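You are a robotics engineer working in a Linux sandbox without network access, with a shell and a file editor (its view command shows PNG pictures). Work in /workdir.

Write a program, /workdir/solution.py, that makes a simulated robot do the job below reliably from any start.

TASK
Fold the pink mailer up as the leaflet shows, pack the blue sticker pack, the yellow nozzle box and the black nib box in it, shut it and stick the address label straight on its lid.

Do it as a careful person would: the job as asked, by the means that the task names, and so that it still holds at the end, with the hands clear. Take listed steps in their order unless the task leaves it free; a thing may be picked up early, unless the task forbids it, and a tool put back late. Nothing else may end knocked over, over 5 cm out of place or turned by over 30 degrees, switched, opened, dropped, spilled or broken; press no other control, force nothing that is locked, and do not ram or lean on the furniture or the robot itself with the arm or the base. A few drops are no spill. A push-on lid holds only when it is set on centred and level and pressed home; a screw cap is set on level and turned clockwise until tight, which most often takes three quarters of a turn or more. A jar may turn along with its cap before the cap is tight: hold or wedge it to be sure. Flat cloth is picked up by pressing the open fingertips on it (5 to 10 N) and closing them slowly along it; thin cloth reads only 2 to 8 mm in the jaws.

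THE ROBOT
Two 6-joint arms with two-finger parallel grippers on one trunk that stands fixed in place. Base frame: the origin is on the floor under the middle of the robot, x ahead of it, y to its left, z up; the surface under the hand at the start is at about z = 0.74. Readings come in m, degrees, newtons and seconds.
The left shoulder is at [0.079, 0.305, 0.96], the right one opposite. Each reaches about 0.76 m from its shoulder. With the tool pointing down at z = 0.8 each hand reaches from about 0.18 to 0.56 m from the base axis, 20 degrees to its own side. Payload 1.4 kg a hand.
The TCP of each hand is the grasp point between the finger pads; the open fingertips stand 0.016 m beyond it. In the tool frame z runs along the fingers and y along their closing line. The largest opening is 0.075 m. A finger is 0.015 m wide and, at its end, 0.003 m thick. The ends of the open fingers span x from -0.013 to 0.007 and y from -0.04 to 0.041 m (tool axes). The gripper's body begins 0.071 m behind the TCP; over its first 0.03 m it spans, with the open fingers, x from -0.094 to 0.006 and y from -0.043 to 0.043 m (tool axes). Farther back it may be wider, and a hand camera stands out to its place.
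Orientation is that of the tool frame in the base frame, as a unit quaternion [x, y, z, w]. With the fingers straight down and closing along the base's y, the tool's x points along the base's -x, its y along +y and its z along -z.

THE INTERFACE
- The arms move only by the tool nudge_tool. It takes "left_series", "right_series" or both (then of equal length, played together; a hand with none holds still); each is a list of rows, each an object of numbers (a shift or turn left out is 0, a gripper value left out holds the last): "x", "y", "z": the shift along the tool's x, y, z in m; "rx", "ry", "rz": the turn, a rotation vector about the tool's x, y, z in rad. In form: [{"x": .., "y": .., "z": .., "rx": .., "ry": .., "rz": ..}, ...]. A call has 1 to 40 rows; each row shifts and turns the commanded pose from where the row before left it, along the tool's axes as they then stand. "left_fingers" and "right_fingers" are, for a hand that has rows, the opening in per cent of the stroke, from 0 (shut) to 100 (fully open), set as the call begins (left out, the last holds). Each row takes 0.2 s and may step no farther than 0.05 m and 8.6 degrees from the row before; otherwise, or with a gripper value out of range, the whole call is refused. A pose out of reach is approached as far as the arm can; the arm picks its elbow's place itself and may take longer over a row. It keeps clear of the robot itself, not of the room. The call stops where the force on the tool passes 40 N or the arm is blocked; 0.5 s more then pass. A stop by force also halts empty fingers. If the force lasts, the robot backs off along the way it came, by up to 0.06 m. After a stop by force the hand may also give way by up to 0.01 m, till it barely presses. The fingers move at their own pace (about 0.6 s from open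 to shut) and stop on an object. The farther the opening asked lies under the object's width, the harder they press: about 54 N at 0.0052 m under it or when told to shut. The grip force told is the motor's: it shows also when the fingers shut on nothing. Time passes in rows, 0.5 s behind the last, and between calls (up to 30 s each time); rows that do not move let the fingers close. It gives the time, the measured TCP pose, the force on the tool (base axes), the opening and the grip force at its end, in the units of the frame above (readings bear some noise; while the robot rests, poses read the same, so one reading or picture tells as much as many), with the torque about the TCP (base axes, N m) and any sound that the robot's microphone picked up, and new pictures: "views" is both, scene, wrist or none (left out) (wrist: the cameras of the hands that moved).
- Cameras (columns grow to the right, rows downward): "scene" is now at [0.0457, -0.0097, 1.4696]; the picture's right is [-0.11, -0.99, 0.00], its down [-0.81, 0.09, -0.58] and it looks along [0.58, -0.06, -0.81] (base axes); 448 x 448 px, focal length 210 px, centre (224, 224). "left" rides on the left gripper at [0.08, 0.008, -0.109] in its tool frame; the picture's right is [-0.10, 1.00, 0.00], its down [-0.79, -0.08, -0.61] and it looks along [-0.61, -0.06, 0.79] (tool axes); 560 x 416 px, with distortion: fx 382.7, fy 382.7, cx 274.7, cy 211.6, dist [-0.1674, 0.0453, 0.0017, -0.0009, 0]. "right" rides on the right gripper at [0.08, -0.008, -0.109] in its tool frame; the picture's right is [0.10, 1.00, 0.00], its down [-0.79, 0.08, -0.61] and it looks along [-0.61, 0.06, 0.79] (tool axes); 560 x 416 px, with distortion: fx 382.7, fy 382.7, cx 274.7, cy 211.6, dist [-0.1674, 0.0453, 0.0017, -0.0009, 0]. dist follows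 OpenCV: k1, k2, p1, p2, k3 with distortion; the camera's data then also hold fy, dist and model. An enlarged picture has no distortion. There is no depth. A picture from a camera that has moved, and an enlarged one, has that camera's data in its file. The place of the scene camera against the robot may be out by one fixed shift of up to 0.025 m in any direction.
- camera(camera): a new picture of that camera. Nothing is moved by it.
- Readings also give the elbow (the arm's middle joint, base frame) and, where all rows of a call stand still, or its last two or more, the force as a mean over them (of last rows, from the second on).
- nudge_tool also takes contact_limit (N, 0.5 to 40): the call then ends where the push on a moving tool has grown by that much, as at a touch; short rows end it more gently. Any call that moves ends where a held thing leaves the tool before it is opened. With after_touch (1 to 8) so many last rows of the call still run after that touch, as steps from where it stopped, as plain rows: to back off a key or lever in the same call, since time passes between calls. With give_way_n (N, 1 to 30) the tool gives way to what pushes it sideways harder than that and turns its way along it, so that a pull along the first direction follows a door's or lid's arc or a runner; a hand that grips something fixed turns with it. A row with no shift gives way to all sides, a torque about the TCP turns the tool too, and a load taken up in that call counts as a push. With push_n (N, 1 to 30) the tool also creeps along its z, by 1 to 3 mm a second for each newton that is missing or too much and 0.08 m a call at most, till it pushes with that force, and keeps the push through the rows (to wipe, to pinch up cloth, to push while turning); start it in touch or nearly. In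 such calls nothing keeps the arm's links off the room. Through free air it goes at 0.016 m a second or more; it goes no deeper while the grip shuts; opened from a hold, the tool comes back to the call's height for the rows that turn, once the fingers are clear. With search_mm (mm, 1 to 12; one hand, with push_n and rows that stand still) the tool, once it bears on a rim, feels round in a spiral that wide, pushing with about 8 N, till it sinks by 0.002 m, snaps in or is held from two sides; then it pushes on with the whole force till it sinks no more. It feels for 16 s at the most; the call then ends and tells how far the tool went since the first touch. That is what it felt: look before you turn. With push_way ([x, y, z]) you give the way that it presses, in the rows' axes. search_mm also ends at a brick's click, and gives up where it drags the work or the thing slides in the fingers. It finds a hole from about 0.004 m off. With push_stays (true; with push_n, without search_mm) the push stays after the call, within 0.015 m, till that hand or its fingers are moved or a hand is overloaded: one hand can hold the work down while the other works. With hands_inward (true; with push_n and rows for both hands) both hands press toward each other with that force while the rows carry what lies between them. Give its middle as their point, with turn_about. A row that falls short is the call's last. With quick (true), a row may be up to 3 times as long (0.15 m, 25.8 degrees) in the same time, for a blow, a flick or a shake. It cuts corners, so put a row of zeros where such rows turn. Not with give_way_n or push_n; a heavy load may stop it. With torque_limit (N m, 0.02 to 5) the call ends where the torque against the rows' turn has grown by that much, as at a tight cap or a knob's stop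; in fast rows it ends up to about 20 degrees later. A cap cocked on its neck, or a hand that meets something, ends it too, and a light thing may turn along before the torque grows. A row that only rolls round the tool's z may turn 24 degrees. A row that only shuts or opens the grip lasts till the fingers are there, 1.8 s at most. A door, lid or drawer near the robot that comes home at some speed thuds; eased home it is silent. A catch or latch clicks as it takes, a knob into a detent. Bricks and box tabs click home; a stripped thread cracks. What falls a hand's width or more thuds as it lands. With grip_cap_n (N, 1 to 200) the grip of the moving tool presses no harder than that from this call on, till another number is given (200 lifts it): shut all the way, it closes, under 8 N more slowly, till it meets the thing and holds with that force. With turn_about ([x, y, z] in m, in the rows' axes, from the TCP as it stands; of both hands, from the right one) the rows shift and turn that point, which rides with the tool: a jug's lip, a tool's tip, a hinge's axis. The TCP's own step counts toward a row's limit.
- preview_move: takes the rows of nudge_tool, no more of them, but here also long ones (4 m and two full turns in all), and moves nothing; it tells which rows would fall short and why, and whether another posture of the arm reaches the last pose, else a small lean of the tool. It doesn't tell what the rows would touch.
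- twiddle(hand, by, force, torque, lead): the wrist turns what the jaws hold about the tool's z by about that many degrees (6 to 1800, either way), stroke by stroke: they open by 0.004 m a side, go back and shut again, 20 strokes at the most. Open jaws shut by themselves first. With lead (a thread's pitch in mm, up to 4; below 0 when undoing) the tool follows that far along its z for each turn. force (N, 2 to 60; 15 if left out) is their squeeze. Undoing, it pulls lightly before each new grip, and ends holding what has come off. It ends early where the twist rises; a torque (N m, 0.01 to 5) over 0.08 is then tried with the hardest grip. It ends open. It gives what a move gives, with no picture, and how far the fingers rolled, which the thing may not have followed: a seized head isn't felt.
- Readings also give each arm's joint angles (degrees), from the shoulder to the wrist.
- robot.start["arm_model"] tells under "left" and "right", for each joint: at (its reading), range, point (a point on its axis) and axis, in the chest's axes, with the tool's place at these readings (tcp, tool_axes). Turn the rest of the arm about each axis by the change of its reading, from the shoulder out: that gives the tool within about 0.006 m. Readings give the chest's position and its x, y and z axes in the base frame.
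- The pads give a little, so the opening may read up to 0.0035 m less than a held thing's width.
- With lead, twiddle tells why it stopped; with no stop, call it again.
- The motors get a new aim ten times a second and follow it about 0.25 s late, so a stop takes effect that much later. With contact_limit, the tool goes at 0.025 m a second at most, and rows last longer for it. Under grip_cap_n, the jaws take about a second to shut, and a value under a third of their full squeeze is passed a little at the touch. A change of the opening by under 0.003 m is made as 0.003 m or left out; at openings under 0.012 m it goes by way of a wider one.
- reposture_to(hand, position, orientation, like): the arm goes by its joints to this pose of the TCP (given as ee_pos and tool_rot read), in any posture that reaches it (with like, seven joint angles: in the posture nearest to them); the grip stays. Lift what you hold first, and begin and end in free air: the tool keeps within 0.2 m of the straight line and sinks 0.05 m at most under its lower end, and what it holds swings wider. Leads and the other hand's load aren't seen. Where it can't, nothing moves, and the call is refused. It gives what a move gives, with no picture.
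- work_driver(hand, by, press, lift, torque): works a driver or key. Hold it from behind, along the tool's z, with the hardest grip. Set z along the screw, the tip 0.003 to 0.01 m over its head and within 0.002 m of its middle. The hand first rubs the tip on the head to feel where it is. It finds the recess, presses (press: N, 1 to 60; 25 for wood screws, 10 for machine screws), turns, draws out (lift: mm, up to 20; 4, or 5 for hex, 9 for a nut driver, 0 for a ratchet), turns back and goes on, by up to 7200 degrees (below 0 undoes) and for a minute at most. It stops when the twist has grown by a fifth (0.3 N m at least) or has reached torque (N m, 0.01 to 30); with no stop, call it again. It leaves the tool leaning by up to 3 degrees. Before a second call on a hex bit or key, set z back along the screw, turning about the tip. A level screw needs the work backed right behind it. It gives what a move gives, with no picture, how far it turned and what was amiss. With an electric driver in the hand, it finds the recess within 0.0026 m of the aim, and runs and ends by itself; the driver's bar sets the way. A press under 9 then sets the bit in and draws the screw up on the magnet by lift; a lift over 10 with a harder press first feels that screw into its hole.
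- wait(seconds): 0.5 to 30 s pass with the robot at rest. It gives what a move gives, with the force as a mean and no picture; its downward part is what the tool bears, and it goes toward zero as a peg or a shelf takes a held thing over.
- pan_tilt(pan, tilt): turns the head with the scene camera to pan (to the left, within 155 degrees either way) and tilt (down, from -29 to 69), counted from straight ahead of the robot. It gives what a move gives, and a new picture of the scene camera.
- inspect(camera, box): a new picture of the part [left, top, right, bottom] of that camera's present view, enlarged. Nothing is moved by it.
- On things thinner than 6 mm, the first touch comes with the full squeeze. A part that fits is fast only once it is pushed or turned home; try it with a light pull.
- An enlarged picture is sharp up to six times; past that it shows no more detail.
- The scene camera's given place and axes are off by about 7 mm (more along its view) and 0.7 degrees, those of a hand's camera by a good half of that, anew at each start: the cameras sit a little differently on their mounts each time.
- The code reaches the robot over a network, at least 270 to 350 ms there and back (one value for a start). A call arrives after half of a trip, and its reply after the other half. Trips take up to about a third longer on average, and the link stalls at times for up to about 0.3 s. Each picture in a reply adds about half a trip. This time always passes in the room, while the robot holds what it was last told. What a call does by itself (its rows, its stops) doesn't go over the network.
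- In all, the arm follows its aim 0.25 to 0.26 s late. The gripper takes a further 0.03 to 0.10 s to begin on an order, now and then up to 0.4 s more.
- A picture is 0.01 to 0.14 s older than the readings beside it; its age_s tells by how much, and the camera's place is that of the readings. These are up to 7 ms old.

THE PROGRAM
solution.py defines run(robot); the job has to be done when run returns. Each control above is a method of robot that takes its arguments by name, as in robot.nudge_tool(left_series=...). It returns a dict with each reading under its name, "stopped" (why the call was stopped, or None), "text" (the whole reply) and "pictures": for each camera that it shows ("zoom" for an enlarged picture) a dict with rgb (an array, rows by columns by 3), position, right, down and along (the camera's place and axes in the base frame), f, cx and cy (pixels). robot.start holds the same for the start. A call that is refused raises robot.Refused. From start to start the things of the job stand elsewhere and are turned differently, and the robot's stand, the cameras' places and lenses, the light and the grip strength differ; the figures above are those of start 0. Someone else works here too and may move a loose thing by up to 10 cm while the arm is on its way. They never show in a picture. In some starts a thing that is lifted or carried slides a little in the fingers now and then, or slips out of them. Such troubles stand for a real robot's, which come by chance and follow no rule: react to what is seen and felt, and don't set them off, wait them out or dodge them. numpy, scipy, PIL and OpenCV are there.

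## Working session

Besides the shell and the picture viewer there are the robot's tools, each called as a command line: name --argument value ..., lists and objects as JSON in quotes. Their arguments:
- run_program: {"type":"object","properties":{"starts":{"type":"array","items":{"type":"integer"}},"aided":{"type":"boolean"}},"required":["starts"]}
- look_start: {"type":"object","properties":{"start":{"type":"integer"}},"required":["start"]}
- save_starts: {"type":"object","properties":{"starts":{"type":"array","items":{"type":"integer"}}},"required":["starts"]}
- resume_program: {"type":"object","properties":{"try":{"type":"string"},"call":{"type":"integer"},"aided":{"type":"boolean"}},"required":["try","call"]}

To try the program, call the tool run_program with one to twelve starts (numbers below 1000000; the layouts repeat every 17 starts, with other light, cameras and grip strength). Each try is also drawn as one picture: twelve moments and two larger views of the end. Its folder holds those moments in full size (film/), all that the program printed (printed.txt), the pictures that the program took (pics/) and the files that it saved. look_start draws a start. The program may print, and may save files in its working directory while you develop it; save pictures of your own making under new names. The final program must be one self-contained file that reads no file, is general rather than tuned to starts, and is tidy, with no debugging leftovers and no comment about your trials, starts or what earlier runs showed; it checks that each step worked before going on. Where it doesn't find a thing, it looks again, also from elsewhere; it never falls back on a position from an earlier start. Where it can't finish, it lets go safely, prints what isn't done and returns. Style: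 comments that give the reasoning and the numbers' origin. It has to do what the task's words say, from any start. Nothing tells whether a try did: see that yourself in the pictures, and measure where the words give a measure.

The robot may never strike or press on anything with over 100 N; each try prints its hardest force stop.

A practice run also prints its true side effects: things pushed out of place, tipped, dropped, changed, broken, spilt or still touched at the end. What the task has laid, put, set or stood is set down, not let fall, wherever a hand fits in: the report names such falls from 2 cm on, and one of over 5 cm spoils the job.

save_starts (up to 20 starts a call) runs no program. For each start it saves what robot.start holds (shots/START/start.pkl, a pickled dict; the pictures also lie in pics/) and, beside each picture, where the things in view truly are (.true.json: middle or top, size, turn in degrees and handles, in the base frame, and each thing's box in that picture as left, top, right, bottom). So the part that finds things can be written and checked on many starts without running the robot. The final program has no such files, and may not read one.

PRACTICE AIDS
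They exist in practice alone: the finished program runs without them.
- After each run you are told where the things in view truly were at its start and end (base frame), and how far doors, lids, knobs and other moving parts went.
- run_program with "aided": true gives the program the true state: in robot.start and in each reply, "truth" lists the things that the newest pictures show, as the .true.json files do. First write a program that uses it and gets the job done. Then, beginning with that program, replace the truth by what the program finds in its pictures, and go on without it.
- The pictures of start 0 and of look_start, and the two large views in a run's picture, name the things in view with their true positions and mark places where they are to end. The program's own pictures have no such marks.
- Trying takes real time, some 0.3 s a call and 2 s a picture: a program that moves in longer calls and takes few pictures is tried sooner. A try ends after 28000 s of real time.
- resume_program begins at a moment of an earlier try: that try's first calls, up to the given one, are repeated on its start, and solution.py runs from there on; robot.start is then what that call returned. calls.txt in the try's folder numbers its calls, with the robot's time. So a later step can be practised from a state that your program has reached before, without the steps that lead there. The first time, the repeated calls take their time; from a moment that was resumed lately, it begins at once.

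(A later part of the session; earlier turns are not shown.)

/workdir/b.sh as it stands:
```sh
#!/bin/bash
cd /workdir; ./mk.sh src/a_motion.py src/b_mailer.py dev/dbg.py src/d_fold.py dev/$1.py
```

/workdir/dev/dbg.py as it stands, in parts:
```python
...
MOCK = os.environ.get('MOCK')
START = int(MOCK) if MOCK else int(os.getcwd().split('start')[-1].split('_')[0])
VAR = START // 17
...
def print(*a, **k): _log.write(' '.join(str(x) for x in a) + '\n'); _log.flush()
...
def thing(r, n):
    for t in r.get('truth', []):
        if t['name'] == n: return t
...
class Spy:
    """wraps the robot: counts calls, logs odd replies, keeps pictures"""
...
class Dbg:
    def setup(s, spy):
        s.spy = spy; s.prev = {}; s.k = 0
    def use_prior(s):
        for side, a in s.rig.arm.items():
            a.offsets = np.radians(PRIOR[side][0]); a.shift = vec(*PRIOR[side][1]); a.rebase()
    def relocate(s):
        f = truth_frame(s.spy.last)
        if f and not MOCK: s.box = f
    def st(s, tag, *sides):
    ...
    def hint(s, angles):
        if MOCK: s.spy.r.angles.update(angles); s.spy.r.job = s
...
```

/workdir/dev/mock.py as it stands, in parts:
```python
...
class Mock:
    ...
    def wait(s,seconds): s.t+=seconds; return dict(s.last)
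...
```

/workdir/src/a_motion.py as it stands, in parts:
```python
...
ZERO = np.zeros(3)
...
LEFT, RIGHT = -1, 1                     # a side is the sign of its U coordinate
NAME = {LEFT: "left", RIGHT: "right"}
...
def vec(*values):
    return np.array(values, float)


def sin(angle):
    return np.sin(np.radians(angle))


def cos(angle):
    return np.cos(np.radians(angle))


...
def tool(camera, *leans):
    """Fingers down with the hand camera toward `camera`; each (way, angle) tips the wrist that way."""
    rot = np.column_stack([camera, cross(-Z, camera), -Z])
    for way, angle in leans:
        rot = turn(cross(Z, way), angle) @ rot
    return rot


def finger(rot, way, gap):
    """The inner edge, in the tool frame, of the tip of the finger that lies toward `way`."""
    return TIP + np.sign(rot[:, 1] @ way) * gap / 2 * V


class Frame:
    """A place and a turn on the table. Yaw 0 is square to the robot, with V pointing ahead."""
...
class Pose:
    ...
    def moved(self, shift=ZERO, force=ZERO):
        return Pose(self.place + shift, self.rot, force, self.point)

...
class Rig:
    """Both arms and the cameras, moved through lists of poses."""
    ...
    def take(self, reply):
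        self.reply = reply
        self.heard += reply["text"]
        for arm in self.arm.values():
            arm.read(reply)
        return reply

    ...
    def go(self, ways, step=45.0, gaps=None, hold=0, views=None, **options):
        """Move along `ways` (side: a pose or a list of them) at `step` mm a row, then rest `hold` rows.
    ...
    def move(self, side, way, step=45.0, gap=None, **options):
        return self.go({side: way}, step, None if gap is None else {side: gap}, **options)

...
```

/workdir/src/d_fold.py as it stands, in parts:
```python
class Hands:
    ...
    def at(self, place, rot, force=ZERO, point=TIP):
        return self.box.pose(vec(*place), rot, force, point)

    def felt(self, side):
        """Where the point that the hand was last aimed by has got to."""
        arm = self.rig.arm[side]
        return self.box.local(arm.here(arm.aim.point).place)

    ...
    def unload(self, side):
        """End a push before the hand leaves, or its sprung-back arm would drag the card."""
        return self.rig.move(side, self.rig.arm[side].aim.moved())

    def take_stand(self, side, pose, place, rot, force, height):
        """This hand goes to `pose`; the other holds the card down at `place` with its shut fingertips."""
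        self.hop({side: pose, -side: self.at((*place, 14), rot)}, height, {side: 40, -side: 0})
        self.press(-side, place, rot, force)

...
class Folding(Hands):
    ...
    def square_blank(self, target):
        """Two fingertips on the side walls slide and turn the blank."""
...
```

```bash
cd /workdir; cat dev/dbg.py dev/x1.py
```

```text
# ---------------- development only ----------------
import os, pickle, builtins, sys
from PIL import Image
np.set_printoptions(precision=1, suppress=True, linewidth=200)
MOCK = os.environ.get('MOCK')
START = int(MOCK) if MOCK else int(os.getcwd().split('start')[-1].split('_')[0])
VAR = START // 17
_log = sys.stdout if MOCK else open('log.txt', 'w')
def print(*a, **k): _log.write(' '.join(str(x) for x in a) + '\n'); _log.flush()
PRIOR = {LEFT: ([0, -.65, .65, -2.1, 1.7, -4.35], [-8, -7, -2.2]), RIGHT: ([.2, -1.1, .7, -2.05, 1.8, 0], [-8.3, 2.5, -3.7])}
SH = {'left ': 'L', 'right ': 'R', 'front ': 'f', 'back ': 'b', 'outer wall': 'o', 'inner wall': 'i', 'wall top': 't', 'lid wing': 'w', 'wall': 'W', 'ear': 'e'}
def thing(r, n):
    for t in r.get('truth', []):
        if t['name'] == n: return t
def truth_frame(r):
    t = thing(r, 'pink mailer')
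    return Frame(t['centre'][0] * 1000, t['centre'][1] * 1000, t['yaw'] + 90) if t else None
def plain(o):
    if isinstance(o, dict): return {k: plain(v) for k, v in o.items()}
    if isinstance(o, (list, tuple)): return type(o)(plain(v) for v in o)
    if type(o).__name__ in globals() and hasattr(o, '__dict__') and type(o).__module__ == __name__: return {'__cls': type(o).__name__, **plain(o.__dict__)}
    return o
def unplain(o):
    if isinstance(o, dict):
        d = {k: unplain(v) for k, v in o.items()}
        if '__cls' in d:
            x = object.__new__(globals()[d.pop('__cls')]); x.__dict__.update(d); return x
        return d
    if isinstance(o, (list, tuple)): return type(o)(unplain(v) for v in o)
    return o
class Spy:
    """wraps the robot: counts calls, logs odd replies, keeps pictures"""
    def __init__(s, robot): s.r = robot; s.start = robot.start; s.Refused = robot.Refused; s.n = 0; s.pics = []; s.last = robot.start; s.rig = None; s.ang = {}; s.tag = ''
    def __getattr__(s, name):
        def f(**k):
            r = getattr(s.r, name)(**k); s.n += 1; s.last = {**s.last, **r}
            for l in r['text'].split('\n'):
                if l.strip() and not l.startswith(('left_', 'right_', 'chest', 'head', 't:', 'left joints', 'right joints')) and 'stops so far' not in l and name not in ('inspect', 'camera', 'preview_move', 'pan_tilt'): print('  !!', s.n, l[:170])
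            for key, p in r.get('pictures', {}).items():
                if not MOCK:
                    s.pics.append(dict(n=s.n, key=key, pic=p, tag=s.tag, r={a: b for a, b in s.last.items() if a not in ('pictures', 'arm_model')}))
            return r
        return f
    def dump(s):
        if not MOCK: pickle.dump((s.pics, s.start), open('keep.pkl', 'wb'))
class Dbg:
    def setup(s, spy):
        s.spy = spy; s.prev = {}; s.k = 0
    def use_prior(s):
        for side, a in s.rig.arm.items():
            a.offsets = np.radians(PRIOR[side][0]); a.shift = vec(*PRIOR[side][1]); a.rebase()
    def relocate(s):
        f = truth_frame(s.spy.last)
        if f and not MOCK: s.box = f
    def st(s, tag, *sides):
        if MOCK: s.spy.r.report(tag); return
        a = {}
        for t in s.spy.last.get('truth', []):
            if 'now' in t:
                k = t['name'][12:]
                for x, y in SH.items(): k = k.replace(x, y)
                a[k] = t['now']
        o = ' '.join(f'{k}={v:.0f}' for k, v in sorted(a.items()) if abs(v - s.prev.get(k, 0)) > 1.4); s.prev.update({k: v for k, v in a.items() if abs(v - s.prev.get(k, 0)) > 1.4})
        f = truth_frame(s.spy.last); t = thing(s.spy.last, 'pink mailer')
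        if f:
            d = s.box.local(f.origin); y = f.yaw - s.box.yaw
            if np.linalg.norm(d) > 1.5 or abs(y) > 1 or t['tilt'] > 1: o += f" |{d[0]:.0f},{d[1]:.0f} y{y:.0f} t{t['tilt']}"
        hs = []
        for side in sides:
            arm = s.rig.arm[side]; p = s.box.local(arm.here(arm.aim.point).place); F = s.box.rot.T @ arm.force
            hs.append(f"{NAME[side][0]}({p[0]:.0f},{p[1]:.0f},{p[2]:.1f})F({F[0]:.0f},{F[1]:.0f},{F[2]:.0f})g{arm.gap:.0f}")
        print(f'[{s.spy.n}] {tag}', *hs, o)
    def hint(s, angles):
        if MOCK: s.spy.r.angles.update(angles); s.spy.r.job = s
    def shot(s, tag, x=(0, 0, 40), half=230):
        if MOCK: return
        sc = s.scene0; d = (s.box.world(x) + TABLE) / 1000 - sc['position']; z = d @ sc['along']
        c = np.array([sc['cx'] + sc['f'] * (d @ sc['right']) / z, sc['cy'] + sc['f'] * (d @ sc['down']) / z]); w = half / 1000 * sc['f'] / z
        s.spy.tag = tag
        r = s.spy.inspect(camera='scene', box=[int(max(0, c[0] - w)), int(max(0, c[1] - w)), int(min(448, c[0] + w)), int(min(448, c[1] + w))])
        s.k += 1; Image.fromarray(r['pictures']['zoom']['rgb']).save('v_%02d_%s.png' % (s.k, tag))
    def wshot(s, tag, side):
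        if MOCK: return
        s.spy.tag = tag; r = s.spy.camera(camera=NAME[side])
        s.k += 1; Image.fromarray(r['pictures'][NAME[side]]['rgb']).save('v_%02d_%s.png' % (s.k, tag))
    def mark(s, name):
        """store the state for resume_program"""
        if MOCK: pickle.dumps(unplain(plain(s.rig.arm)) and plain((s.box, s.rig.arm))); return
        d = {k: v for k, v in s.__dict__.items() if k not in ('rig', 'spy', 'robot', 'eyes')}
        e = {k: v for k, v in s.eyes.__dict__.items() if k not in ('rig', 'robot')} if hasattr(s, 'eyes') else {}
        os.makedirs('/workdir/state', exist_ok=True)
        pickle.dump(plain((d, s.rig.arm, e, s.spy.n, name)), open('/workdir/state/%d_%.1f.pkl' % (START, s.spy.last['t']), 'wb'))
        print(f'== {name}: call {s.spy.n} t={s.spy.last["t"]:.0f}'); s.spy.dump()
    def restore(s):
        t = s.spy.start['t']
        if MOCK or t < 1: return None
        c = [(abs(float(f.split('_')[1][:-4]) - t), -os.path.getmtime('/workdir/state/' + f), f) for f in os.listdir('/workdir/state') if f.startswith('%d_' % START)]
        d, arms, e, n, name = unplain(pickle.load(open('/workdir/state/' + min(c)[2], 'rb')))
        s.__dict__.update(d); s.rig.arm.update(arms); s.spy.n = n; s.rig.take(s.spy.start)
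        if e: s.eyes.__dict__.update(e)
        print('resumed after', name, min(c)[0]); return name
TARGET={0:(360,-20),5:(370,-90),7:(390,-110),9:(390,-100),10:(375,0),12:(365,20),14:(395,0),11:(375,50),3:(360,-50),16:(360,-120)}
class Job(Folding,Dbg):
    def __init__(s,robot):
        spy=Spy(robot); s.setup(spy); s.rig=Rig(spy); s.scene0=robot.start.get('pictures',{}).get('scene'); s.hint({})
    def steps(s):
        push,tilt=[(13,10),(17,10),(14,3),(14,20)][VAR%4]
        def a():
            s.use_prior(); T=Frame(*(MOCK_BOX if MOCK else TARGET[START%17]),0); s.box=T; s.relocate()
            s.square_blank(T); s.st('dragged',LEFT,RIGHT)
        def sides():
            s.raise_side(LEFT); s.relocate(); s.raise_side(RIGHT)
        def second():
            s.rig.grip(RIGHT,40); s.st('let go',LEFT,RIGHT); s.roll_side(RIGHT)
            s.rig.go({d:s.rig.arm[d].aim for d in NAME},gaps={LEFT:40,RIGHT:40},hold=3); s.rig.go({d:s.rig.arm[d].aim.moved(100*Z) for d in NAME})
        return [('drag',a),('bearL',lambda:s.crease_back_ear(LEFT)),('bearR',lambda:s.crease_back_ear(RIGHT)),('front',lambda:s.fold_front(LEFT,push,tilt)),
            ('fearL',lambda:s.fold_front_ear(LEFT)),('fearR',lambda:s.fold_front_ear(RIGHT)),('sides',sides),('back',lambda:s.raise_back(RIGHT)),('rollL',lambda:s.roll_side(LEFT)),('rollR',second)]
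def run(robot):
    j=Job(robot); done=j.restore()
    try:
        for name,f in j.steps():
            if done:
                if name==done: done=None
                continue
            if MOCK: print(name)
            f(); j.relocate(); j.mark(name)
    except Failed as e: print('FAILED',e)
    j.shot('end'); j.spy.dump()
```

```bash
cd /workdir; cat runs/021_start7/log.txt; echo ------; cat runs/021_start24/log.txt; ls runs/021_start7 runs/021_start7/film; cat dev/mock.py dev/col.py mk.sh
```

```text
[3] lag l(-59,-55,2.0)F(-2,2,3)g0 r(198,46,1.3)F(-1,-4,3)g0  |57,-5 y11 t0
[3] lag l(-59,-55,2.0)F(-2,2,3)g0 r(198,46,1.3)F(-1,-4,3)g0  |57,-5 y11 t0
[4] dragged l(-137,-15,31.3)F(-1,-1,-2)g0 r(137,16,32.2)F(0,0,-1)g0  |-12,3 y-3 t0
== drag: call 4 t=10
[6] hold r(27,40,-0.7)F(-1,1,18)g0 
[8] touch l(-172,91,0.1)F(2,6,8)g40 
[9] edge l(-154,91,1.1)F(-6,-1,3)g40 
[10] 0 l(-152,91,2.1)F(-3,11,0)g40 r(26,41,-0.1)F(2,0,19)g0 
[11] 12 l(-152,91,10.1)F(-7,1,-1)g41 r(26,41,-0.2)F(2,-1,18)g0 Lbe=8
[12] 26 l(-149,91,23.7)F(-5,7,-0)g40 r(26,41,-0.2)F(2,-1,18)g0 Lbe=21
[13] 62 l(-124,91,52.3)F(-4,5,9)g40 r(27,41,-0.6)F(1,-1,20)g0 Lbe=60
[15] before l(-170,92,12.7)F(-1,-1,1)g0 Lbe=27
[16] flat l(-64,92,7.6)F(1,4,10)g0 r(27,40,-0.8)F(1,-0,20)g0 Lbe=172
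[17] rest l(-129,91,96.7)F(5,10,-0)g0 Lbe=91
== bearL: call 18 t=39
[20] hold l(-28,38,-1.7)F(-2,-2,23)g0 
[22] touch r(170,91,-0.2)F(0,-2,5)g40 
[23] edge r(159,91,0.2)F(8,-3,3)g40 
[24] 0 r(158,92,0.7)F(6,4,2)g40 l(-26,38,-0.3)F(-3,-2,24)g0 
[25] 12 r(157,91,10.8)F(8,1,-0)g40 l(-26,38,-1.0)F(-2,-1,22)g0 Rbe=9
[26] 26 r(154,91,23.1)F(7,0,1)g40 l(-26,38,-0.8)F(-3,-2,23)g0 Rbe=22
[27] 62 r(131,91,50.2)F(8,-3,7)g40 l(-27,38,-1.6)F(-2,-1,23)g0 Rbe=58
[29] before r(171,92,12.7)F(1,-1,2)g0 Rbe=26
[30] flat r(63,90,7.1)F(1,5,9)g0 l(-28,38,-2.2)F(-1,-1,23)g0 Rbe=172
[31] rest r(129,93,96.6)F(0,1,-2)g0 Rbe=90
== bearR: call 32 t=67
[34] hold r(8,11,0.1)F(1,-1,23)g0 
[36] touch l(-36,-147,-2.7)F(0,0,2)g40 
[37] edge l(-31,-132,-2.4)F(-2,-8,3)g40 
[38] 0 l(-31,-130,-2.1)F(2,-12,3)g41 r(7,8,-1.2)F(3,6,24)g0 
[39] 12 l(-32,-127,10.5)F(-1,-9,-2)g41 r(8,8,-1.9)F(2,3,23)g0 fW=6
[40] 26 l(-27,-89,34.0)F(1,1,-1)g40 r(8,8,-1.0)F(1,4,23)g0 fW=0
FAILED the front wall did not lift
------
[3] lag l(-58,-55,2.1)F(-2,1,5)g0 r(195,46,1.0)F(-1,-3,5)g0  |51,-5 y11 t0
[4] lag l(-54,-59,2.0)F(-1,4,4)g0 r(197,46,1.2)F(-1,0,4)g0  |53,-5 y11 t0
[5] dragged l(-133,-20,32.3)F(-2,-3,-1)g0 r(137,18,30.7)F(-1,-0,-2)g0  |-15,4 y-4 t0
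== drag: call 5 t=12
[7] hold r(28,38,-1.4)F(1,-1,22)g0 
[9] touch l(-171,90,-0.3)F(-2,-4,8)g40 
[10] edge l(-155,89,0.7)F(-8,-5,4)g40 
[11] 0 l(-153,86,1.4)F(-7,6,1)g41 r(27,39,-0.8)F(4,-2,25)g0 
[12] 12 l(-127,88,14.2)F(0,-0,-1)g40 r(27,39,-0.7)F(4,-3,23)g0 
FAILED the back ear did not lift
runs/021_start7:
calls.txt
film
film.png
keep.pkl
log.txt
pics
printed.txt
solution.py
v_01_end.png

runs/021_start7/film:
00_0s.png
01_6s.png
02_13s.png
03_27s.png
04_34s.png
05_41s.png
06_49s.png
07_55s.png
08_63s.png
09_77s.png
10_82s.png
11_86s.png
# offline check of solution.py: reach, joint margins, hand-hand / hand-mailer / table distances
import sys,os,pickle,numpy as np
sys.path.insert(0,'/workdir/dev'); sys.path.insert(0,'/workdir')
os.environ['MOCK']=sys.argv[1]
import solution as S, col
from scipy.spatial.transform import Rotation as Rot
class FK:
    def __init__(s,a): s.a=a
    def fk(s,q,full): p,R,P,A=s.a.chain(q); return (p+s.a.shift)/1000,R,(P+s.a.shift)/1000,A
TRUNK=[col.cyl((0,0,-700),(0,0,700),55),col.box((-60,30),(-300,300),(100,200))]
class Mock:
    class Refused(Exception): pass
    def __init__(s):
        s.start=pickle.load(open(f'/workdir/shots/{int(sys.argv[1])%17}/start.pkl','rb')); s.start['truth']=[]; s.angles={}; s.job=None; s.last=dict(s.start,pictures={},text=''); s.reset(); s.t=0; s.gap={-1:75,1:75}; s.buf=[]
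    def reset(s): s.m={}
    def note(s,k,v,w):
        if v<s.m.get(k,(1e9,))[0]: s.m[k]=(v,w)
    def nudge_tool(s,**k):
        rig=s.job.rig; cur=dict(getattr(s,'q',{sd:a.seed for sd,a in rig.arm.items()})); n=0
        for sd,a in rig.arm.items():
            if a.name+'_fingers' in k: s.gap[sd]=k[a.name+'_fingers']*.75
            n=max(n,len(k.get(a.name+'_series',[])))
        s.t+=0.2*n+0.85; moving={b[0] for b in s.buf}
        sl={n:s.job.box.world(v) for n,v in S.slabs(s.angles).items()}
        for i,(sd,q,miss) in enumerate(s.buf):
            cur[sd]=q; a=rig.arm[sd]; qq=q-a.offsets; mg=np.degrees(np.minimum(qq-a.low,a.high-qq)); s.note('joint',mg.min(),f'{a.name[0]}{mg.argmin()+1}'); s.note('-miss',-miss,a.name[0])
            if (i+1)%len(moving): continue
            P={d:col.arm_parts(FK(rig.arm[d]),cur[d],s.gap[d]) for d in cur}
            def near(k,A,B,lab):
                for x,u in A.items():
                    for y,v in B.items():
                        if (np.maximum(u.min(0)-v.max(0),v.min(0)-u.max(0))).max()<30: s.note(k,col.dist(u,v),f'{lab}{x}/{y}')
            near('arms',P[-1],P[1],'')
            for d in moving:
                big={x:v for x,v in P[d].items() if x[0]!='f' or x=='fore'}; h=S.NAME[d][0]+':'
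                near('card',big,sl,h); near('plates',{x:v for x,v in P[d].items() if x in('f+b','f-b')},sl,h)
                near('trunk',{x:v for x,v in P[d].items() if x!='upper'},dict(enumerate(TRUNK)),h)
                for x,v in P[d].items():
                    if x not in('f+a','f-a'): s.note('table',v[:,2].min(),h+x)
        s.buf=[]; s.q=cur
        for sd,a in rig.arm.items():
            q=cur[sd]-a.offsets; p,R=a.chain(q)[:2]; s.last[a.name+'_ee_pos']=(p+S.TABLE)/1000; s.last[a.name+'_tool_rot']=Rot.from_matrix(R).as_quat()
            s.last[a.name+'_joint angles']=np.insert(np.degrees(q),2,0); s.last[a.name+'_finger_gap']=max(s.gap[sd],2.5)/1000
        s.last['t']=s.t; return dict(s.last)
    def wait(s,seconds): s.t+=seconds; return dict(s.last)
    def report(s,tag):
        lim={'joint':5,'-miss':-.5,'arms':25,'card':10,'plates':1,'trunk':25,'table':8}
        o=[f'{k}={v:.0f}({w})' for k,(v,w) in s.m.items() if v<lim[k]]
        if o and o!=getattr(s,'o',0): print(' ',tag,*o)
        s.o=o
        s.reset()
M=Mock(); order=S.Arm.order
def spy(self,pose):
    r=order(self,pose); M.buf.append((-1 if self.name=='left' else 1,self.seed,self.miss)); return r
S.Arm.order=spy
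if len(sys.argv)>2: S.MOCK_BOX=[float(x) for x in sys.argv[2].split(',')]
S.run(M); print('time',round(M.t))
# offline collision model: convex point sets per link
import numpy as np
from scipy.spatial import ConvexHull
def cyl(a,b,r,n=10):
    a=np.array(a,float);b=np.array(b,float);d=b-a;d/=np.linalg.norm(d)
    e=np.cross(d,[0.3,0.5,0.81]);e/=np.linalg.norm(e);f=np.cross(d,e);t=np.arange(n)*2*np.pi/n
    c=r*(np.cos(t)[:,None]*e+np.sin(t)[:,None]*f); return np.r_[a+c,b+c]
def box(x,y,z): return np.array([(a,b,c) for a in x for b in y for c in z],float)
def hand_parts(gap):
    P={}
    for s,n in((1,'f+'),(-1,'f-')):
        g=gap/2
        P[n+'a']=np.array([(x,s*y,z) for x,t,z in[(6,2,16),(-5,2,16),(6,6,-12),(-32,4,-12)] for y in(g,g+t)],float)
        P[n+'b']=np.array([(x,s*y,z) for x,t,z in[(6,6,-12),(-32,4,-12),(6,21,-50),(-70,12,-42),(-94,10,-52),(6,26,-72),(-94,26,-72)] for y in(g,g+t)],float)
    P['plate']=box((-94,6),(-44,44),(-71,-92))
    P['motor']=cyl((-44.5,0,-92),(-44.5,0,-135),30)
    P['cam']=box((72,106),(-22,22),(-138,-103)); P['stalk']=cyl((-20,0,-124),(85,0,-120),5,6)
    return P
def arm_parts(arm,q,gap):
    p,R,P,A=arm.fk(q,True); out={k:p*1000+v@R.T for k,v in hand_parts(gap).items()}
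    P=P*1000; z=R[:,2]; c5=p*1000+R@np.array([-44.5,0,-166]); a5=(P[4]-c5); a5/=np.linalg.norm(a5)
    out['m6']=cyl(c5+32*z,c5-30*z,31)
    out['m5']=cyl(c5+30*a5,c5+92*a5,31)
    out['l4']=np.r_[cyl(c5+35*a5,c5+75*a5,28),cyl(P[3]-32*A[3],P[3]+32*A[3],32)]
    out['fore']=cyl(P[3],P[2]+(P[3]-P[2])*0.15,38)
    out['upper']=cyl(P[1],P[2],42)
    return out
def dist(A,B,it=40):
    """distance between convex hulls (Frank-Wolfe/Gilbert), 0 if they meet"""
    x=A.mean(0)-B.mean(0); lo=-1e9
    for _ in range(it):
        n=np.linalg.norm(x)
        if n<0.3: return 0.
        s=A[np.argmin(A@x)]-B[np.argmax(B@x)]; lo=max(lo,s@x/n)
        if n-lo<0.5 or lo>60: break
        d=s-x; x=x+d*min(1,-(x@d)/(d@d))
    return max(lo,0.)
#!/bin/bash
cat "$@" > /workdir/solution.py
python3 -m py_compile /workdir/solution.py
```

```bash
cd /workdir; cat > dev/x2.py <<'EOF'
TARGET={0:(360,-20),5:(370,-90),7:(390,-110),9:(390,-100),10:(375,0),12:(365,20),14:(395,0),11:(375,50),3:(360,-50),16:(360,-120)}
class Job(Folding,Dbg):
    def __init__(s,robot):
        spy=Spy(robot); s.setup(spy); s.rig=Rig(spy); s.scene0=robot.start.get('pictures',{}).get('scene'); s.hint({})
    def ang(s,n):
        t=thing(s.spy.last,'pink mailer '+n) or [x for x in s.spy.last.get('truth',[]) if x['name'].endswith(n)][:1]
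        t=t[0] if isinstance(t,list) and t else t
        return t['now'] if t else -1
    def lift(self, side, edge, inward, length, rot, push, angles, gap, waits=0, name='front wall'):
        edge, point = vec(*edge, 0), finger(rot, -inward, gap)
        self.rig.move(side, [self.at(edge - 14 * inward + 45 * Z, rot, ZERO, point),self.at(edge - 10 * inward + 12 * Z, rot, ZERO, point)], gap=gap)
        self.rig.move(side, self.at(edge - 10 * inward, rot, -6 * Z, point), 5, hold=1)
        table = self.felt(side)[2] * Z
        self.rig.move(side, [self.at(edge - 8 * inward + table, rot, inward - Z, point),
                             self.at(edge + 4 * inward + table, rot, 4 * inward - 2.5 * Z, point),
                             self.at(edge + 4 * inward + table, rot, 6 * inward - 4 * Z, point)], 3, hold=1)
        self.st('edge %.1f'%table[2], side)
        start = self.felt(side) * (U + V) + table
        holder = self.rig.arm[-side].aim
        def arc(angle):
            radial, up = cos(angle) * inward - sin(angle) * Z, sin(angle) * inward + cos(angle) * Z
            return {side: self.at(start + length * (inward - radial), rot,
                                  push * radial + min(angle / 5, push / 4) * up - 3*Z*(angle==0), point),
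                    -side: holder.moved(force=holder.force - max(0, push - 7) * cos(angle) * self.box.rot @ inward)}
        self.rig.go({s: [arc(a)[s] for a in [0]+list(angles)] for s in NAME})
        o=[]
        for i in range(waits+1):
            if i: self.rig.take(self.spy.wait(seconds=0.5))
            o.append('%.1f/%.1f@%.1f'%(self.ang(name),self.felt(side)[2]-table[2],self.spy.last['t']))
        print(name,push,list(angles),*o); self.st('top',side,-side)
        self.rig.go({side: self.rig.arm[side].aim.moved(self.box.rot @ (5 * Z - 25 * inward)), -side: holder}, 10)
        self.st('rest'); return self.ang(name)
def run(robot):
    s=Job(robot); s.use_prior(); T=Frame(*(MOCK_BOX if MOCK else TARGET[START%17]),0); s.box=T; s.relocate()
    s.square_blank(T); s.relocate()
    side=LEFT; out=side*U; v=VAR%4
    if v==0: print([t['name'] for t in s.spy.last.get('truth',[]) if 'now' in t])
    lean=[12,12,0,0][v]
    rot = tool(out, (out, lean), (-V, 10)); hold = tool(-out, (-out, 35))
    s.take_stand(side, s.at((side * 30, -130, 40), rot), (-side * 15, 15), hold, 26, 100)
    s.lift(side,(side*45,-135),V,71,rot,[9,13][v%2],[2,4],40,5)
    for angles in ([8,16,24,32,40],[13,26,39],[20,40]):
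        s.relocate()
        if s.lift(side,(side*45,-135),V,71,rot,[9,13][v%2],angles,40,2)>4: break
    s.unload(-side)
EOF
./b.sh x2; python3 dev/mock.py 7 390,-110
```

```text
[]
front wall 9 [2, 4] -1.0/5.0@22.7 -1.0/5.0@22.7 -1.0/5.0@22.7 -1.0/5.0@22.7 -1.0/5.0@22.7 -1.0/5.0@22.7
front wall 9 [8, 16, 24, 32, 40] -1.0/45.6@34.0 -1.0/45.6@34.0 -1.0/45.6@34.0
front wall 9 [13, 26, 39] -1.0/44.7@43.5 -1.0/44.7@43.5 -1.0/44.7@43.5
front wall 9 [20, 40] -1.0/45.6@52.8 -1.0/45.6@52.8 -1.0/45.6@52.8
time 57
```

run_program --starts '[75,92,109,126]' --aided true

```text
start 75: the program ran to its end; ended at 73 s after 39 calls; force stops 0; side effects: mo box is still touched; picture: runs/022_start75/film.png
truly, at the start (base frame, m): pink mailer middle [0.413, -0.045, 0.741], turned -105.0 degrees; blue sticker pack middle [0.563, -0.487, 0.756], turned 85.0 degrees; pink mailer inside top [0.417, -0.046, 0.743], turned -105.0 degrees; yellow nozzle box middle [0.478, -0.481, 0.756], turned 85.0 degrees; black nib box middle [0.648, -0.494, 0.756], turned 85.0 degrees; address label middle [0.404, 0.274, 0.815], turned -82.0 degrees; label feeder middle [0.442, 0.279, 0.777], turned -82.0 degrees; pink mailer left inner wall middle [0.469, 0.164, 0.741], turned to 0.0 degrees (shut 90.0, open 0.0); pink mailer left front ear middle [0.352, 0.105, 0.741], turned to -0.0 degrees (shut 90.0, open 0.0); pink mailer left wall top middle [0.459, 0.127, 0.741], turned to 0.0 degrees (shut 90.0, open 0.0); pink mailer left outer wall middle [0.449, 0.09, 0.741], turned to 0.0 degrees (shut 90.0, open 0.0); order goods board middle [0.563, -0.487, 0.744], turned 85.0 degrees; pink mailer right inner wall middle [0.356, -0.253, 0.741], turned to 0.0 degrees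 (shut 90.0, open 0.0)
truly, at the end (base frame, m): pink mailer middle [0.394, -0.099, 0.741], turned -94.0 degrees; pink mailer inside top [0.398, -0.099, 0.743], turned -94.0 degrees; address label middle [0.404, 0.274, 0.815], turned -82.0 degrees; pink mailer front wall middle [0.295, -0.092, 0.742], turned to 1.0 degrees (shut 90.0, open 0.0); pink mailer back wall middle [0.493, -0.106, 0.742], turned to 0.0 degrees (shut 90.0, open 0.0); pink mailer left front ear middle [0.305, 0.036, 0.742], turned to 0.0 degrees (shut 90.0, open 0.0); pink mailer right outer wall middle [0.384, -0.238, 0.742], turned to 0.2 degrees (shut 90.0, open 0.0); pink mailer right back ear middle [0.482, -0.234, 0.742], turned to 0.1 degrees (shut 90.0, open 0.0); pink mailer right wall top middle [0.381, -0.276, 0.742], turned to 0.0 degrees (shut 90.0, open 0.0); pink mailer right front ear middle [0.287, -0.221, 0.742], turned to 0.0 degrees (shut 90.0, open 0.0); pink mailer left outer wall middle [0.403, 0.04, 0.742], turned to 0.0 degrees (shut 90.0, open 0.0); pink mailer left back ear middle [0.501, 0.023, 0.742], turned to 0.1 degrees (shut 90.0, open 0.0); pink mailer lid middle [0.591, -0.113, 0.742], turned to -0.0 degrees (shut 90.0, open 0.0); pink mailer right inner wall middle [0.378, -0.315, 0.742], turned to -0.0 degrees (shut 90.0, open 0.0); pink mailer left wall top middle [0.406, 0.078, 0.742], turned to 0.1 degrees (shut 90.0, open 0.0); pink mailer left inner wall middle [0.409, 0.117, 0.742], turned to -0.0 degrees (shut 90.0, open 0.0)
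truly, parts that move: pink mailer left inner wall turns from 90 (shut) to 0 (open) degrees: 0 at the start, 0 to 0 on the way, -0 at the end; pink mailer left front ear turns from 90 (shut) to 0 (open) degrees: -0 at the start, -0 to -0 on the way, 0 at the end; pink mailer left wall top turns from 90 (shut) to 0 (open) degrees: 0 at the start, 0 to 0.2 on the way, 0.1 at the end; pink mailer left outer wall turns from 90 (shut) to 0 (open) degrees: 0 at the start, 0 to 0.1 on the way, 0 at the end; pink mailer right inner wall turns from 90 (shut) to 0 (open) degrees: 0 at the start, 0 to 0 on the way, -0 at the end; pink mailer right outer wall turns from 90 (shut) to 0 (open) degrees: 0 at the start, 0 to 0.3 on the way, 0.2 at the end; pink mailer right wall top turns from 90 (shut) to 0 (open) degrees: 0 at the start, 0 to 0.1 on the way, 0 at the end; pink mailer right back ear turns from 90 (shut) to 0 (open) degrees: 0 at the start, 0 to 0.1 on the way, 0.1 at the end

start 92: the program ran to its end; ended at 69 s after 38 calls; force stops 1, the hardest at 40 N; side effects: mo box is still touched; picture: runs/022_start92/film.png
truly, at the start (base frame, m): pink mailer middle [0.413, -0.045, 0.741], turned -105.0 degrees; blue sticker pack middle [0.563, -0.487, 0.756], turned 85.0 degrees; pink mailer inside top [0.417, -0.046, 0.743], turned -105.0 degrees; yellow nozzle box middle [0.478, -0.481, 0.756], turned 85.0 degrees; black nib box middle [0.648, -0.494, 0.756], turned 85.0 degrees; address label middle [0.404, 0.274, 0.815], turned -82.0 degrees; label feeder middle [0.442, 0.279, 0.777], turned -82.0 degrees; pink mailer left inner wall middle [0.469, 0.164, 0.741], turned to 0.0 degrees (shut 90.0, open 0.0); pink mailer left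 front ear middle [0.352, 0.105, 0.741], turned to -0.0 degrees (shut 90.0, open 0.0); pink mailer left wall top middle [0.459, 0.127, 0.741], turned to 0.0 degrees (shut 90.0, open 0.0); pink mailer left outer wall middle [0.449, 0.09, 0.741], turned to 0.0 degrees (shut 90.0, open 0.0); pink mailer right inner wall middle [0.356, -0.253, 0.741], turned to 0.0 degrees (shut 90.0, open 0.0); pink mailer right wall top middle [0.366, -0.216, 0.741], turned to 0.0 degrees (shut 90.0, open 0.0)
truly, at the end (base frame, m): pink mailer middle [0.395, -0.097, 0.741], turned -94.0 degrees; pink mailer inside top [0.399, -0.097, 0.743], turned -94.0 degrees; address label middle [0.404, 0.274, 0.815], turned -82.0 degrees; pink mailer front wall middle [0.296, -0.09, 0.742], turned to 0.0 degrees (shut 90.0, open 0.0); pink mailer back wall middle [0.495, -0.103, 0.742], turned to 0.0 degrees (shut 90.0, open 0.0); pink mailer left front ear middle [0.306, 0.038, 0.742], turned to 0.0 degrees (shut 90.0, open 0.0); pink mailer right outer wall middle [0.386, -0.235, 0.742], turned to 0.4 degrees (shut 90.0, open 0.0); pink mailer right back ear middle [0.485, -0.231, 0.742], turned to 0.2 degrees (shut 90.0, open 0.0); pink mailer right front ear middle [0.289, -0.219, 0.742], turned to 0.0 degrees (shut 90.0, open 0.0); pink mailer right wall top middle [0.384, -0.274, 0.742], turned to 0.0 degrees (shut 90.0, open 0.0); pink mailer left outer wall middle [0.404, 0.042, 0.742], turned to 0.1 degrees (shut 90.0, open 0.0); pink mailer left back ear middle [0.502, 0.026, 0.742], turned to 0.1 degrees (shut 90.0, open 0.0); pink mailer lid middle [0.592, -0.109, 0.742], turned to -0.0 degrees (shut 90.0, open 0.0); pink mailer left wall top middle [0.407, 0.081, 0.742], turned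 to 0.0 degrees (shut 90.0, open 0.0); pink mailer right inner wall middle [0.381, -0.312, 0.742], turned to -0.0 degrees (shut 90.0, open 0.0); pink mailer left inner wall middle [0.409, 0.119, 0.742], turned to -0.1 degrees (shut 90.0, open 0.0)
truly, parts that move: pink mailer left inner wall turns from 90 (shut) to 0 (open) degrees: 0 at the start, -0.1 to 0 on the way, -0.1 at the end; pink mailer left front ear turns from 90 (shut) to 0 (open) degrees: -0 at the start, -0 to -0 on the way, 0 at the end; pink mailer left wall top turns from 90 (shut) to 0 (open) degrees: 0 at the start, 0 to 0.1 on the way, 0 at the end; pink mailer left outer wall turns from 90 (shut) to 0 (open) degrees: 0 at the start, 0 to 0.1 on the way, 0.1 at the end; pink mailer right inner wall turns from 90 (shut) to 0 (open) degrees: 0 at the start, 0 to 0 on the way, -0 at the end; pink mailer right wall top turns from 90 (shut) to 0 (open) degrees: 0 at the start, 0 to 0.1 on the way, 0 at the end; pink mailer right outer wall turns from 90 (shut) to 0 (open) degrees: 0 at the start, 0 to 0.4 on the way, 0.4 at the end; pink mailer right back ear turns from 90 (shut) to 0 (open) degrees: 0 at the start, 0 to 0.2 on the way, 0.2 at the end

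start 109: the program ran to its end; ended at 69 s after 38 calls; force stops 0; side effects: mo box is still touched; picture: runs/022_start109/film.png
truly, at the start (base frame, m): pink mailer middle [0.413, -0.045, 0.741], turned -105.0 degrees; blue sticker pack middle [0.563, -0.487, 0.756], turned 85.0 degrees; pink mailer inside top [0.417, -0.046, 0.743], turned -105.0 degrees; yellow nozzle box middle [0.478, -0.481, 0.756], turned 85.0 degrees; black nib box middle [0.648, -0.494, 0.756], turned 85.0 degrees; address label middle [0.404, 0.274, 0.815], turned -82.0 degrees; label feeder middle [0.442, 0.279, 0.777], turned -82.0 degrees; pink mailer left inner wall middle [0.469, 0.164, 0.741], turned to 0.0 degrees (shut 90.0, open 0.0); pink mailer left front ear middle [0.352, 0.105, 0.741], turned to -0.0 degrees (shut 90.0, open 0.0); pink mailer left wall top middle [0.459, 0.127, 0.741], turned to 0.0 degrees (shut 90.0, open 0.0); pink mailer left outer wall middle [0.449, 0.09, 0.741], turned to 0.0 degrees (shut 90.0, open 0.0); order goods board middle [0.563, -0.487, 0.744], turned 85.0 degrees; pink mailer right inner wall middle [0.356, -0.253, 0.741], turned to 0.0 degrees (shut 90.0, open 0.0)
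truly, at the end (base frame, m): pink mailer middle [0.398, -0.091, 0.741], turned -95.0 degrees; pink mailer inside top [0.402, -0.091, 0.743], turned -95.0 degrees; address label middle [0.404, 0.274, 0.815], turned -82.0 degrees; pink mailer front wall middle [0.3, -0.082, 0.742], turned to 0.0 degrees (shut 90.0, open 0.0); pink mailer back wall middle [0.498, -0.1, 0.742], turned to 0.0 degrees (shut 90.0, open 0.0); pink mailer left front ear middle [0.313, 0.047, 0.742], turned to 0.0 degrees (shut 90.0, open 0.0); pink mailer right outer wall middle [0.385, -0.229, 0.742], turned to 0.0 degrees (shut 90.0, open 0.0); pink mailer right back ear middle [0.484, -0.228, 0.742], turned to 0.0 degrees (shut 90.0, open 0.0); pink mailer right front ear middle [0.289, -0.21, 0.742], turned to 0.0 degrees (shut 90.0, open 0.0); pink mailer right wall top middle [0.382, -0.268, 0.742], turned to 0.1 degrees (shut 90.0, open 0.0); pink mailer left outer wall middle [0.411, 0.048, 0.742], turned to 0.0 degrees (shut 90.0, open 0.0); pink mailer left back ear middle [0.508, 0.028, 0.742], turned to 0.0 degrees (shut 90.0, open 0.0); pink mailer lid middle [0.595, -0.109, 0.742], turned to -0.0 degrees (shut 90.0, open 0.0); pink mailer right inner wall middle [0.378, -0.306, 0.742], turned to -0.0 degrees (shut 90.0, open 0.0); pink mailer left wall top middle [0.415, 0.086, 0.742], turned to 0.2 degrees (shut 90.0, open 0.0); pink mailer left inner wall middle [0.418, 0.124, 0.742], turned to -0.0 degrees (shut 90.0, open 0.0)
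truly, parts that move: pink mailer left inner wall turns from 90 (shut) to 0 (open) degrees: 0 at the start, 0 to 0 on the way, -0 at the end; pink mailer left front ear turns from 90 (shut) to 0 (open) degrees: -0 at the start, -0 to -0 on the way, 0 at the end; pink mailer left wall top turns from 90 (shut) to 0 (open) degrees: 0 at the start, 0 to 0.2 on the way, 0.2 at the end; pink mailer left outer wall turns from 90 (shut) to 0 (open) degrees: 0 at the start, 0 to 0 on the way, 0 at the end; pink mailer right inner wall turns from 90 (shut) to 0 (open) degrees: 0 at the start, 0 to 0 on the way, -0 at the end; pink mailer right outer wall turns from 90 (shut) to 0 (open) degrees: 0 at the start, 0 to 0.1 on the way, 0 at the end; pink mailer right wall top turns from 90 (shut) to 0 (open) degrees: 0 at the start, 0 to 0.1 on the way, 0.1 at the end; pink mailer right back ear turns from 90 (shut) to 0 (open) degrees: 0 at the start, 0 to 0 on the way, 0 at the end

start 126: the program ran to its end; ended at 70 s after 39 calls; force stops 1, the hardest at 40 N; side effects: mo box is still touched; picture: runs/022_start126/film.png
truly, at the start (base frame, m): pink mailer middle [0.413, -0.045, 0.741], turned -105.0 degrees; blue sticker pack middle [0.563, -0.487, 0.756], turned 85.0 degrees; pink mailer inside top [0.417, -0.046, 0.743], turned -105.0 degrees; yellow nozzle box middle [0.478, -0.481, 0.756], turned 85.0 degrees; black nib box middle [0.648, -0.494, 0.756], turned 85.0 degrees; address label middle [0.404, 0.274, 0.815], turned -82.0 degrees; label feeder middle [0.442, 0.279, 0.777], turned -82.0 degrees; pink mailer right inner wall middle [0.356, -0.253, 0.741], turned to 0.0 degrees (shut 90.0, open 0.0); pink mailer right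 wall top middle [0.366, -0.216, 0.741], turned to 0.0 degrees (shut 90.0, open 0.0); pink mailer right outer wall middle [0.376, -0.179, 0.741], turned to 0.0 degrees (shut 90.0, open 0.0); pink mailer right front ear middle [0.284, -0.143, 0.741], turned to -0.0 degrees (shut 90.0, open 0.0); pink mailer right back ear middle [0.474, -0.195, 0.741], turned to 0.0 degrees (shut 90.0, open 0.0); pink mailer left inner wall middle [0.469, 0.164, 0.741], turned to 0.0 degrees (shut 90.0, open 0.0); pink mailer left front ear middle [0.352, 0.105, 0.741], turned to -0.0 degrees (shut 90.0, open 0.0); pink mailer left wall top middle [0.459, 0.127, 0.741], turned to 0.0 degrees (shut 90.0, open 0.0); order goods board middle [0.563, -0.487, 0.744], turned 85.0 degrees
truly, at the end (base frame, m): pink mailer middle [0.395, -0.098, 0.741], turned -94.0 degrees; pink mailer inside top [0.399, -0.098, 0.743], turned -94.0 degrees; address label middle [0.404, 0.274, 0.815], turned -82.0 degrees; pink mailer front wall middle [0.296, -0.09, 0.742], turned to 0.1 degrees (shut 90.0, open 0.0); pink mailer back wall middle [0.494, -0.105, 0.742], turned to 0.0 degrees (shut 90.0, open 0.0); pink mailer left front ear middle [0.306, 0.038, 0.742], turned to 0.0 degrees (shut 90.0, open 0.0); pink mailer right outer wall middle [0.384, -0.236, 0.742], turned to 0.3 degrees (shut 90.0, open 0.0); pink mailer right back ear middle [0.483, -0.233, 0.742], turned to 0.2 degrees (shut 90.0, open 0.0); pink mailer right front ear middle [0.287, -0.219, 0.742], turned to 0.0 degrees (shut 90.0, open 0.0); pink mailer left outer wall middle [0.405, 0.041, 0.742], turned to 0.2 degrees (shut 90.0, open 0.0); pink mailer left back ear middle [0.502, 0.023, 0.742], turned to 0.1 degrees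 (shut 90.0, open 0.0); pink mailer lid middle [0.592, -0.112, 0.742], turned to -0.0 degrees (shut 90.0, open 0.0); pink mailer left wall top middle [0.408, 0.08, 0.742], turned to 0.2 degrees (shut 90.0, open 0.0); pink mailer right inner wall middle [0.379, -0.313, 0.742], turned to -0.0 degrees (shut 90.0, open 0.0); pink mailer left inner wall middle [0.411, 0.118, 0.742], turned to -0.1 degrees (shut 90.0, open 0.0); pink mailer left lid wing middle [0.601, 0.006, 0.742], turned to 0.0 degrees (shut 90.0, open 0.0)
truly, parts that move: pink mailer right inner wall turns from 90 (shut) to 0 (open) degrees: 0 at the start, 0 to 0 on the way, -0 at the end; pink mailer right wall top turns from 90 (shut) to 0 (open) degrees: 0 at the start, 0 to 0.1 on the way, 0 at the end; pink mailer right outer wall turns from 90 (shut) to 0 (open) degrees: 0 at the start, 0 to 0.3 on the way, 0.3 at the end; pink mailer right front ear turns from 90 (shut) to 0 (open) degrees: -0 at the start, -0 to -0 on the way, 0 at the end; pink mailer right back ear turns from 90 (shut) to 0 (open) degrees: 0 at the start, 0 to 0.2 on the way, 0.2 at the end; pink mailer left inner wall turns from 90 (shut) to 0 (open) degrees: 0 at the start, -0.1 to 0 on the way, -0.1 at the end; pink mailer left front ear turns from 90 (shut) to 0 (open) degrees: -0 at the start, -0 to 0.1 on the way, 0 at the end; pink mailer left wall top turns from 90 (shut) to 0 (open) degrees: 0 at the start, 0 to 0.4 on the way, 0.2 at the end
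```

```bash
cd /workdir; for s in 75 92 109 126; do echo "-- $s"; cut -c1-260 runs/022_start$s/log.txt | grep -v '^\[.*lag\|^\[.pink'; done
```

```text
-- 75
[10] edge -2.0 l(-44,-132,-1.6)F(-1,-8,3)g40 
front wall 9 [2, 4] 0.0/2.7@27.0 0.0/2.5@28.5 0.0/2.6@29.9 0.0/2.6@31.3 0.0/2.7@32.8 0.0/2.6@34.2
[16] top l(-43,-131,0.6)F(2,-5,-6)g41 r(20,9,-0.6)F(2,1,23)g0 
[17] rest 
[20] edge -2.5 l(-44,-132,-2.3)F(1,-6,5)g40 
front wall 9 [8, 16, 24, 32, 40] 0.0/47.7@43.4 0.0/47.6@44.7 0.0/47.7@46.2
[23] top l(-40,-91,45.1)F(1,1,-1)g40 r(21,10,-0.5)F(1,1,23)g0 
[24] rest 
[27] edge -2.5 l(-44,-132,-2.2)F(0,-7,5)g41 
front wall 9 [13, 26, 39] 1.1/46.3@54.9 1.1/46.9@56.2 1.1/46.9@57.6
[30] top l(-39,-93,44.4)F(1,-1,-1)g40 r(21,9,-0.6)F(3,0,23)g0 
[31] rest 
[34] edge -2.0 l(-44,-133,-1.3)F(-2,-8,4)g40 
front wall 9 [20, 40] 1.0/48.9@66.3 1.0/49.1@67.6 1.0/49.2@69.1
[37] top l(-39,-94,47.2)F(0,1,-2)g40 r(21,9,-0.2)F(1,0,22)g0 
[38] rest 
-- 92
[9] edge -3.0 l(-45,-132,-3.0)F(2,-5,3)g40 
front wall 13 [2, 4] 0.0/2.8@24.4 0.0/2.6@25.7 0.0/2.6@27.1 0.0/2.6@28.4 0.0/2.7@29.7 0.0/2.7@31.0
[15] top l(-44,-130,-0.3)F(-0,-8,-9)g41 r(19,8,-0.8)F(1,5,22)g0 
[16] rest 
[19] edge -2.3 l(-43,-131,-2.2)F(-3,-7,6)g40 
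  !! 20 stopped in row 6 (right hand): the force on the tool passed its limit at 40 N (the readings are from after the stop); the commanded pose is now the measured one
front wall 13 [8, 16, 24, 32, 40] 0.1/20.2@39.7 0.1/20.5@41.0 0.1/20.6@42.3
[22] top l(-44,-109,18.2)F(-1,0,1)g40 r(14,13,3.8)F(1,-3,5)g0  |-1,2 y-1 t0
[23] rest  |-1,2 y-1 t0
[26] edge -3.5 l(-44,-134,-3.5)F(0,-9,8)g40 
front wall 13 [13, 26, 39] 1.0/49.0@51.6 1.0/49.9@52.9 1.0/49.9@54.2
[29] top l(-37,-82,46.4)F(0,0,-1)g40 r(20,5,-3.2)F(0,4,25)g0 
[30] rest 
[33] edge -2.3 l(-44,-134,-2.7)F(-3,-11,7)g41 
front wall 13 [20, 40] 0.0/50.9@62.6 0.0/51.8@64.0 0.0/51.8@65.3
[36] top l(-38,-81,49.5)F(-0,-1,-0)g40 r(20,5,-2.6)F(0,3,22)g0 
[37] rest 
-- 109
[9] edge -3.8 l(-44,-138,-3.2)F(-2,-10,5)g40 
front wall 9 [2, 4] 0.0/2.7@24.9 0.0/3.0@26.2 0.0/3.1@27.6 0.0/3.0@28.9 0.0/3.1@30.2 0.0/3.2@31.6
[15] top l(-44,-138,-0.6)F(0,-7,-6)g41 r(19,9,-0.6)F(1,2,22)g0 
[16] rest 
[19] edge -2.4 l(-45,-138,-2.5)F(2,-9,2)g41 
front wall 9 [8, 16, 24, 32, 40] 0.0/45.3@40.5 0.0/45.4@41.8 0.0/45.4@43.2
[22] top l(-39,-99,43.1)F(1,-1,-2)g40 r(19,8,-0.4)F(3,2,22)g0 
[23] rest 
[26] edge -2.0 l(-45,-138,-2.2)F(-3,-10,3)g41 
front wall 9 [13, 26, 39] 0.0/44.9@51.7 0.0/44.9@53.0 0.0/45.0@54.5
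[29] top l(-39,-100,43.0)F(1,-1,-2)g40 r(19,8,-1.1)F(1,2,25)g0 
[30] rest 
[33] edge -2.4 l(-44,-138,-3.0)F(-2,-10,3)g41 
front wall 9 [20, 40] 0.0/44.8@62.7 0.0/45.3@64.1 0.0/45.4@65.4
[36] top l(-36,-98,43.0)F(-1,-1,-1)g40 r(19,9,-0.5)F(2,0,24)g0 
[37] rest 
-- 126
[10] edge -2.6 l(-43,-131,-2.9)F(-5,-9,4)g40 
front wall 13 [2, 4] 0.0/1.5@24.9 0.0/1.5@26.2 0.0/1.5@27.6 0.0/1.5@28.9 0.0/1.5@30.2 0.0/1.5@31.5
[16] top l(-42,-129,-1.1)F(1,-9,-7)g41 r(19,7,-2.3)F(2,3,23)g0 
[17] rest 
[20] edge -3.2 l(-45,-131,-3.5)F(-2,-9,4)g40 
  !! 21 stopped in row 6 (right hand): the force on the tool passed its limit at 40 N (the readings are from after the stop); the commanded pose is now the measured one
front wall 13 [8, 16, 24, 32, 40] 0.0/15.3@40.2 0.0/15.4@41.6 0.0/15.4@42.9
[23] top l(-44,-109,12.3)F(-1,-0,1)g40 r(13,16,3.8)F(0,-1,6)g0 
[24] rest 
[27] edge -4.7 l(-44,-132,-4.1)F(5,-9,8)g40 
front wall 13 [13, 26, 39] 1.1/47.1@52.2 1.1/47.4@53.6 1.1/47.5@54.9
[30] top l(-33,-79,42.8)F(0,-0,-1)g40 r(17,9,-1.2)F(-0,5,22)g0 
[31] rest 
[34] edge -3.1 l(-43,-133,-3.3)F(1,-10,5)g40 
front wall 13 [20, 40] 0.1/47.3@63.4 0.1/48.3@64.7 0.1/48.3@66.0
[37] top l(-31,-81,45.1)F(-0,0,-0)g40 r(17,8,-1.3)F(-0,4,23)g0 
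[38] rest 
```

```bash
cd /workdir; cat dev/lay.py; ls pics | head -40; cat runs/022_start75/calls.txt | head -5
```

```text
import pickle,json,numpy as np,cv2
tiles=[]
for s in range(17):
    st=pickle.load(open(f'shots/{s}/start.pkl','rb')); p=st['pictures']['scene']
    T=json.load(open(f'shots/{s}/pics/000_scene.true.json'))['things']
    k=300.;H=270;Wd=420
    X,Y=np.meshgrid(0.95-np.arange(H)/k,0.65-np.arange(Wd)/k,indexing='ij')
    d=np.stack([X,Y,0*X+.74],-1)-p['position']; z=d@p['along']
    im=cv2.remap(p['rgb'],(p['cx']+p['f']*(d@p['right'])/z).astype('f4'),(p['cy']+p['f']*(d@p['down'])/z).astype('f4'),cv2.INTER_CUBIC)
    px=lambda x,y:(int((0.65-y)*k),int((0.95-x)*k))
    for t in T:
        if t['name'] in('label feeder','order goods board','pink mailer'):
            r=cv2.boxPoints(((t['centre'][0],t['centre'][1]),(t['size'][0],t['size'][1]),t['yaw']))
            cv2.polylines(im,[np.array([px(*q) for q in r])],True,(255,255,0),1)
            if t['name']=='pink mailer': print(s,t['centre'][:2],t['yaw'],end=' ')
            else: print(t['name'][:5],t['centre'][:2],t['yaw'],end=' ')
    print()
    c=(0.37,0.0)
    out=[(100,-135),(160,-135),(160,-65),(252,-60),(252,60),(160,65),(155,232),(90,260),(88,325)]
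    out=out+[(-u,v) for u,v in out[::-1]]
    cv2.polylines(im,[np.array([px(c[0]+v/1000,c[1]-u/1000) for u,v in out])],True,(0,255,255),1)
    cv2.putText(im,str(s),(3,18),0,0.7,(255,255,255),2); tiles.append(im)
tiles+=[tiles[0]*0]*3
cv2.imwrite('pics/a.png',np.vstack([np.hstack(tiles[i*4:i*4+4]) for i in range(5)])[:,:,::-1])
a.png
b.png
blank_rect.png
leaf.png
m1.png
m2.png
1 4.5 s nudge_tool
2 6.2 s nudge_tool
3 9.4 s nudge_tool
4 10.5 s nudge_tool
5 12.6 s nudge_tool
```

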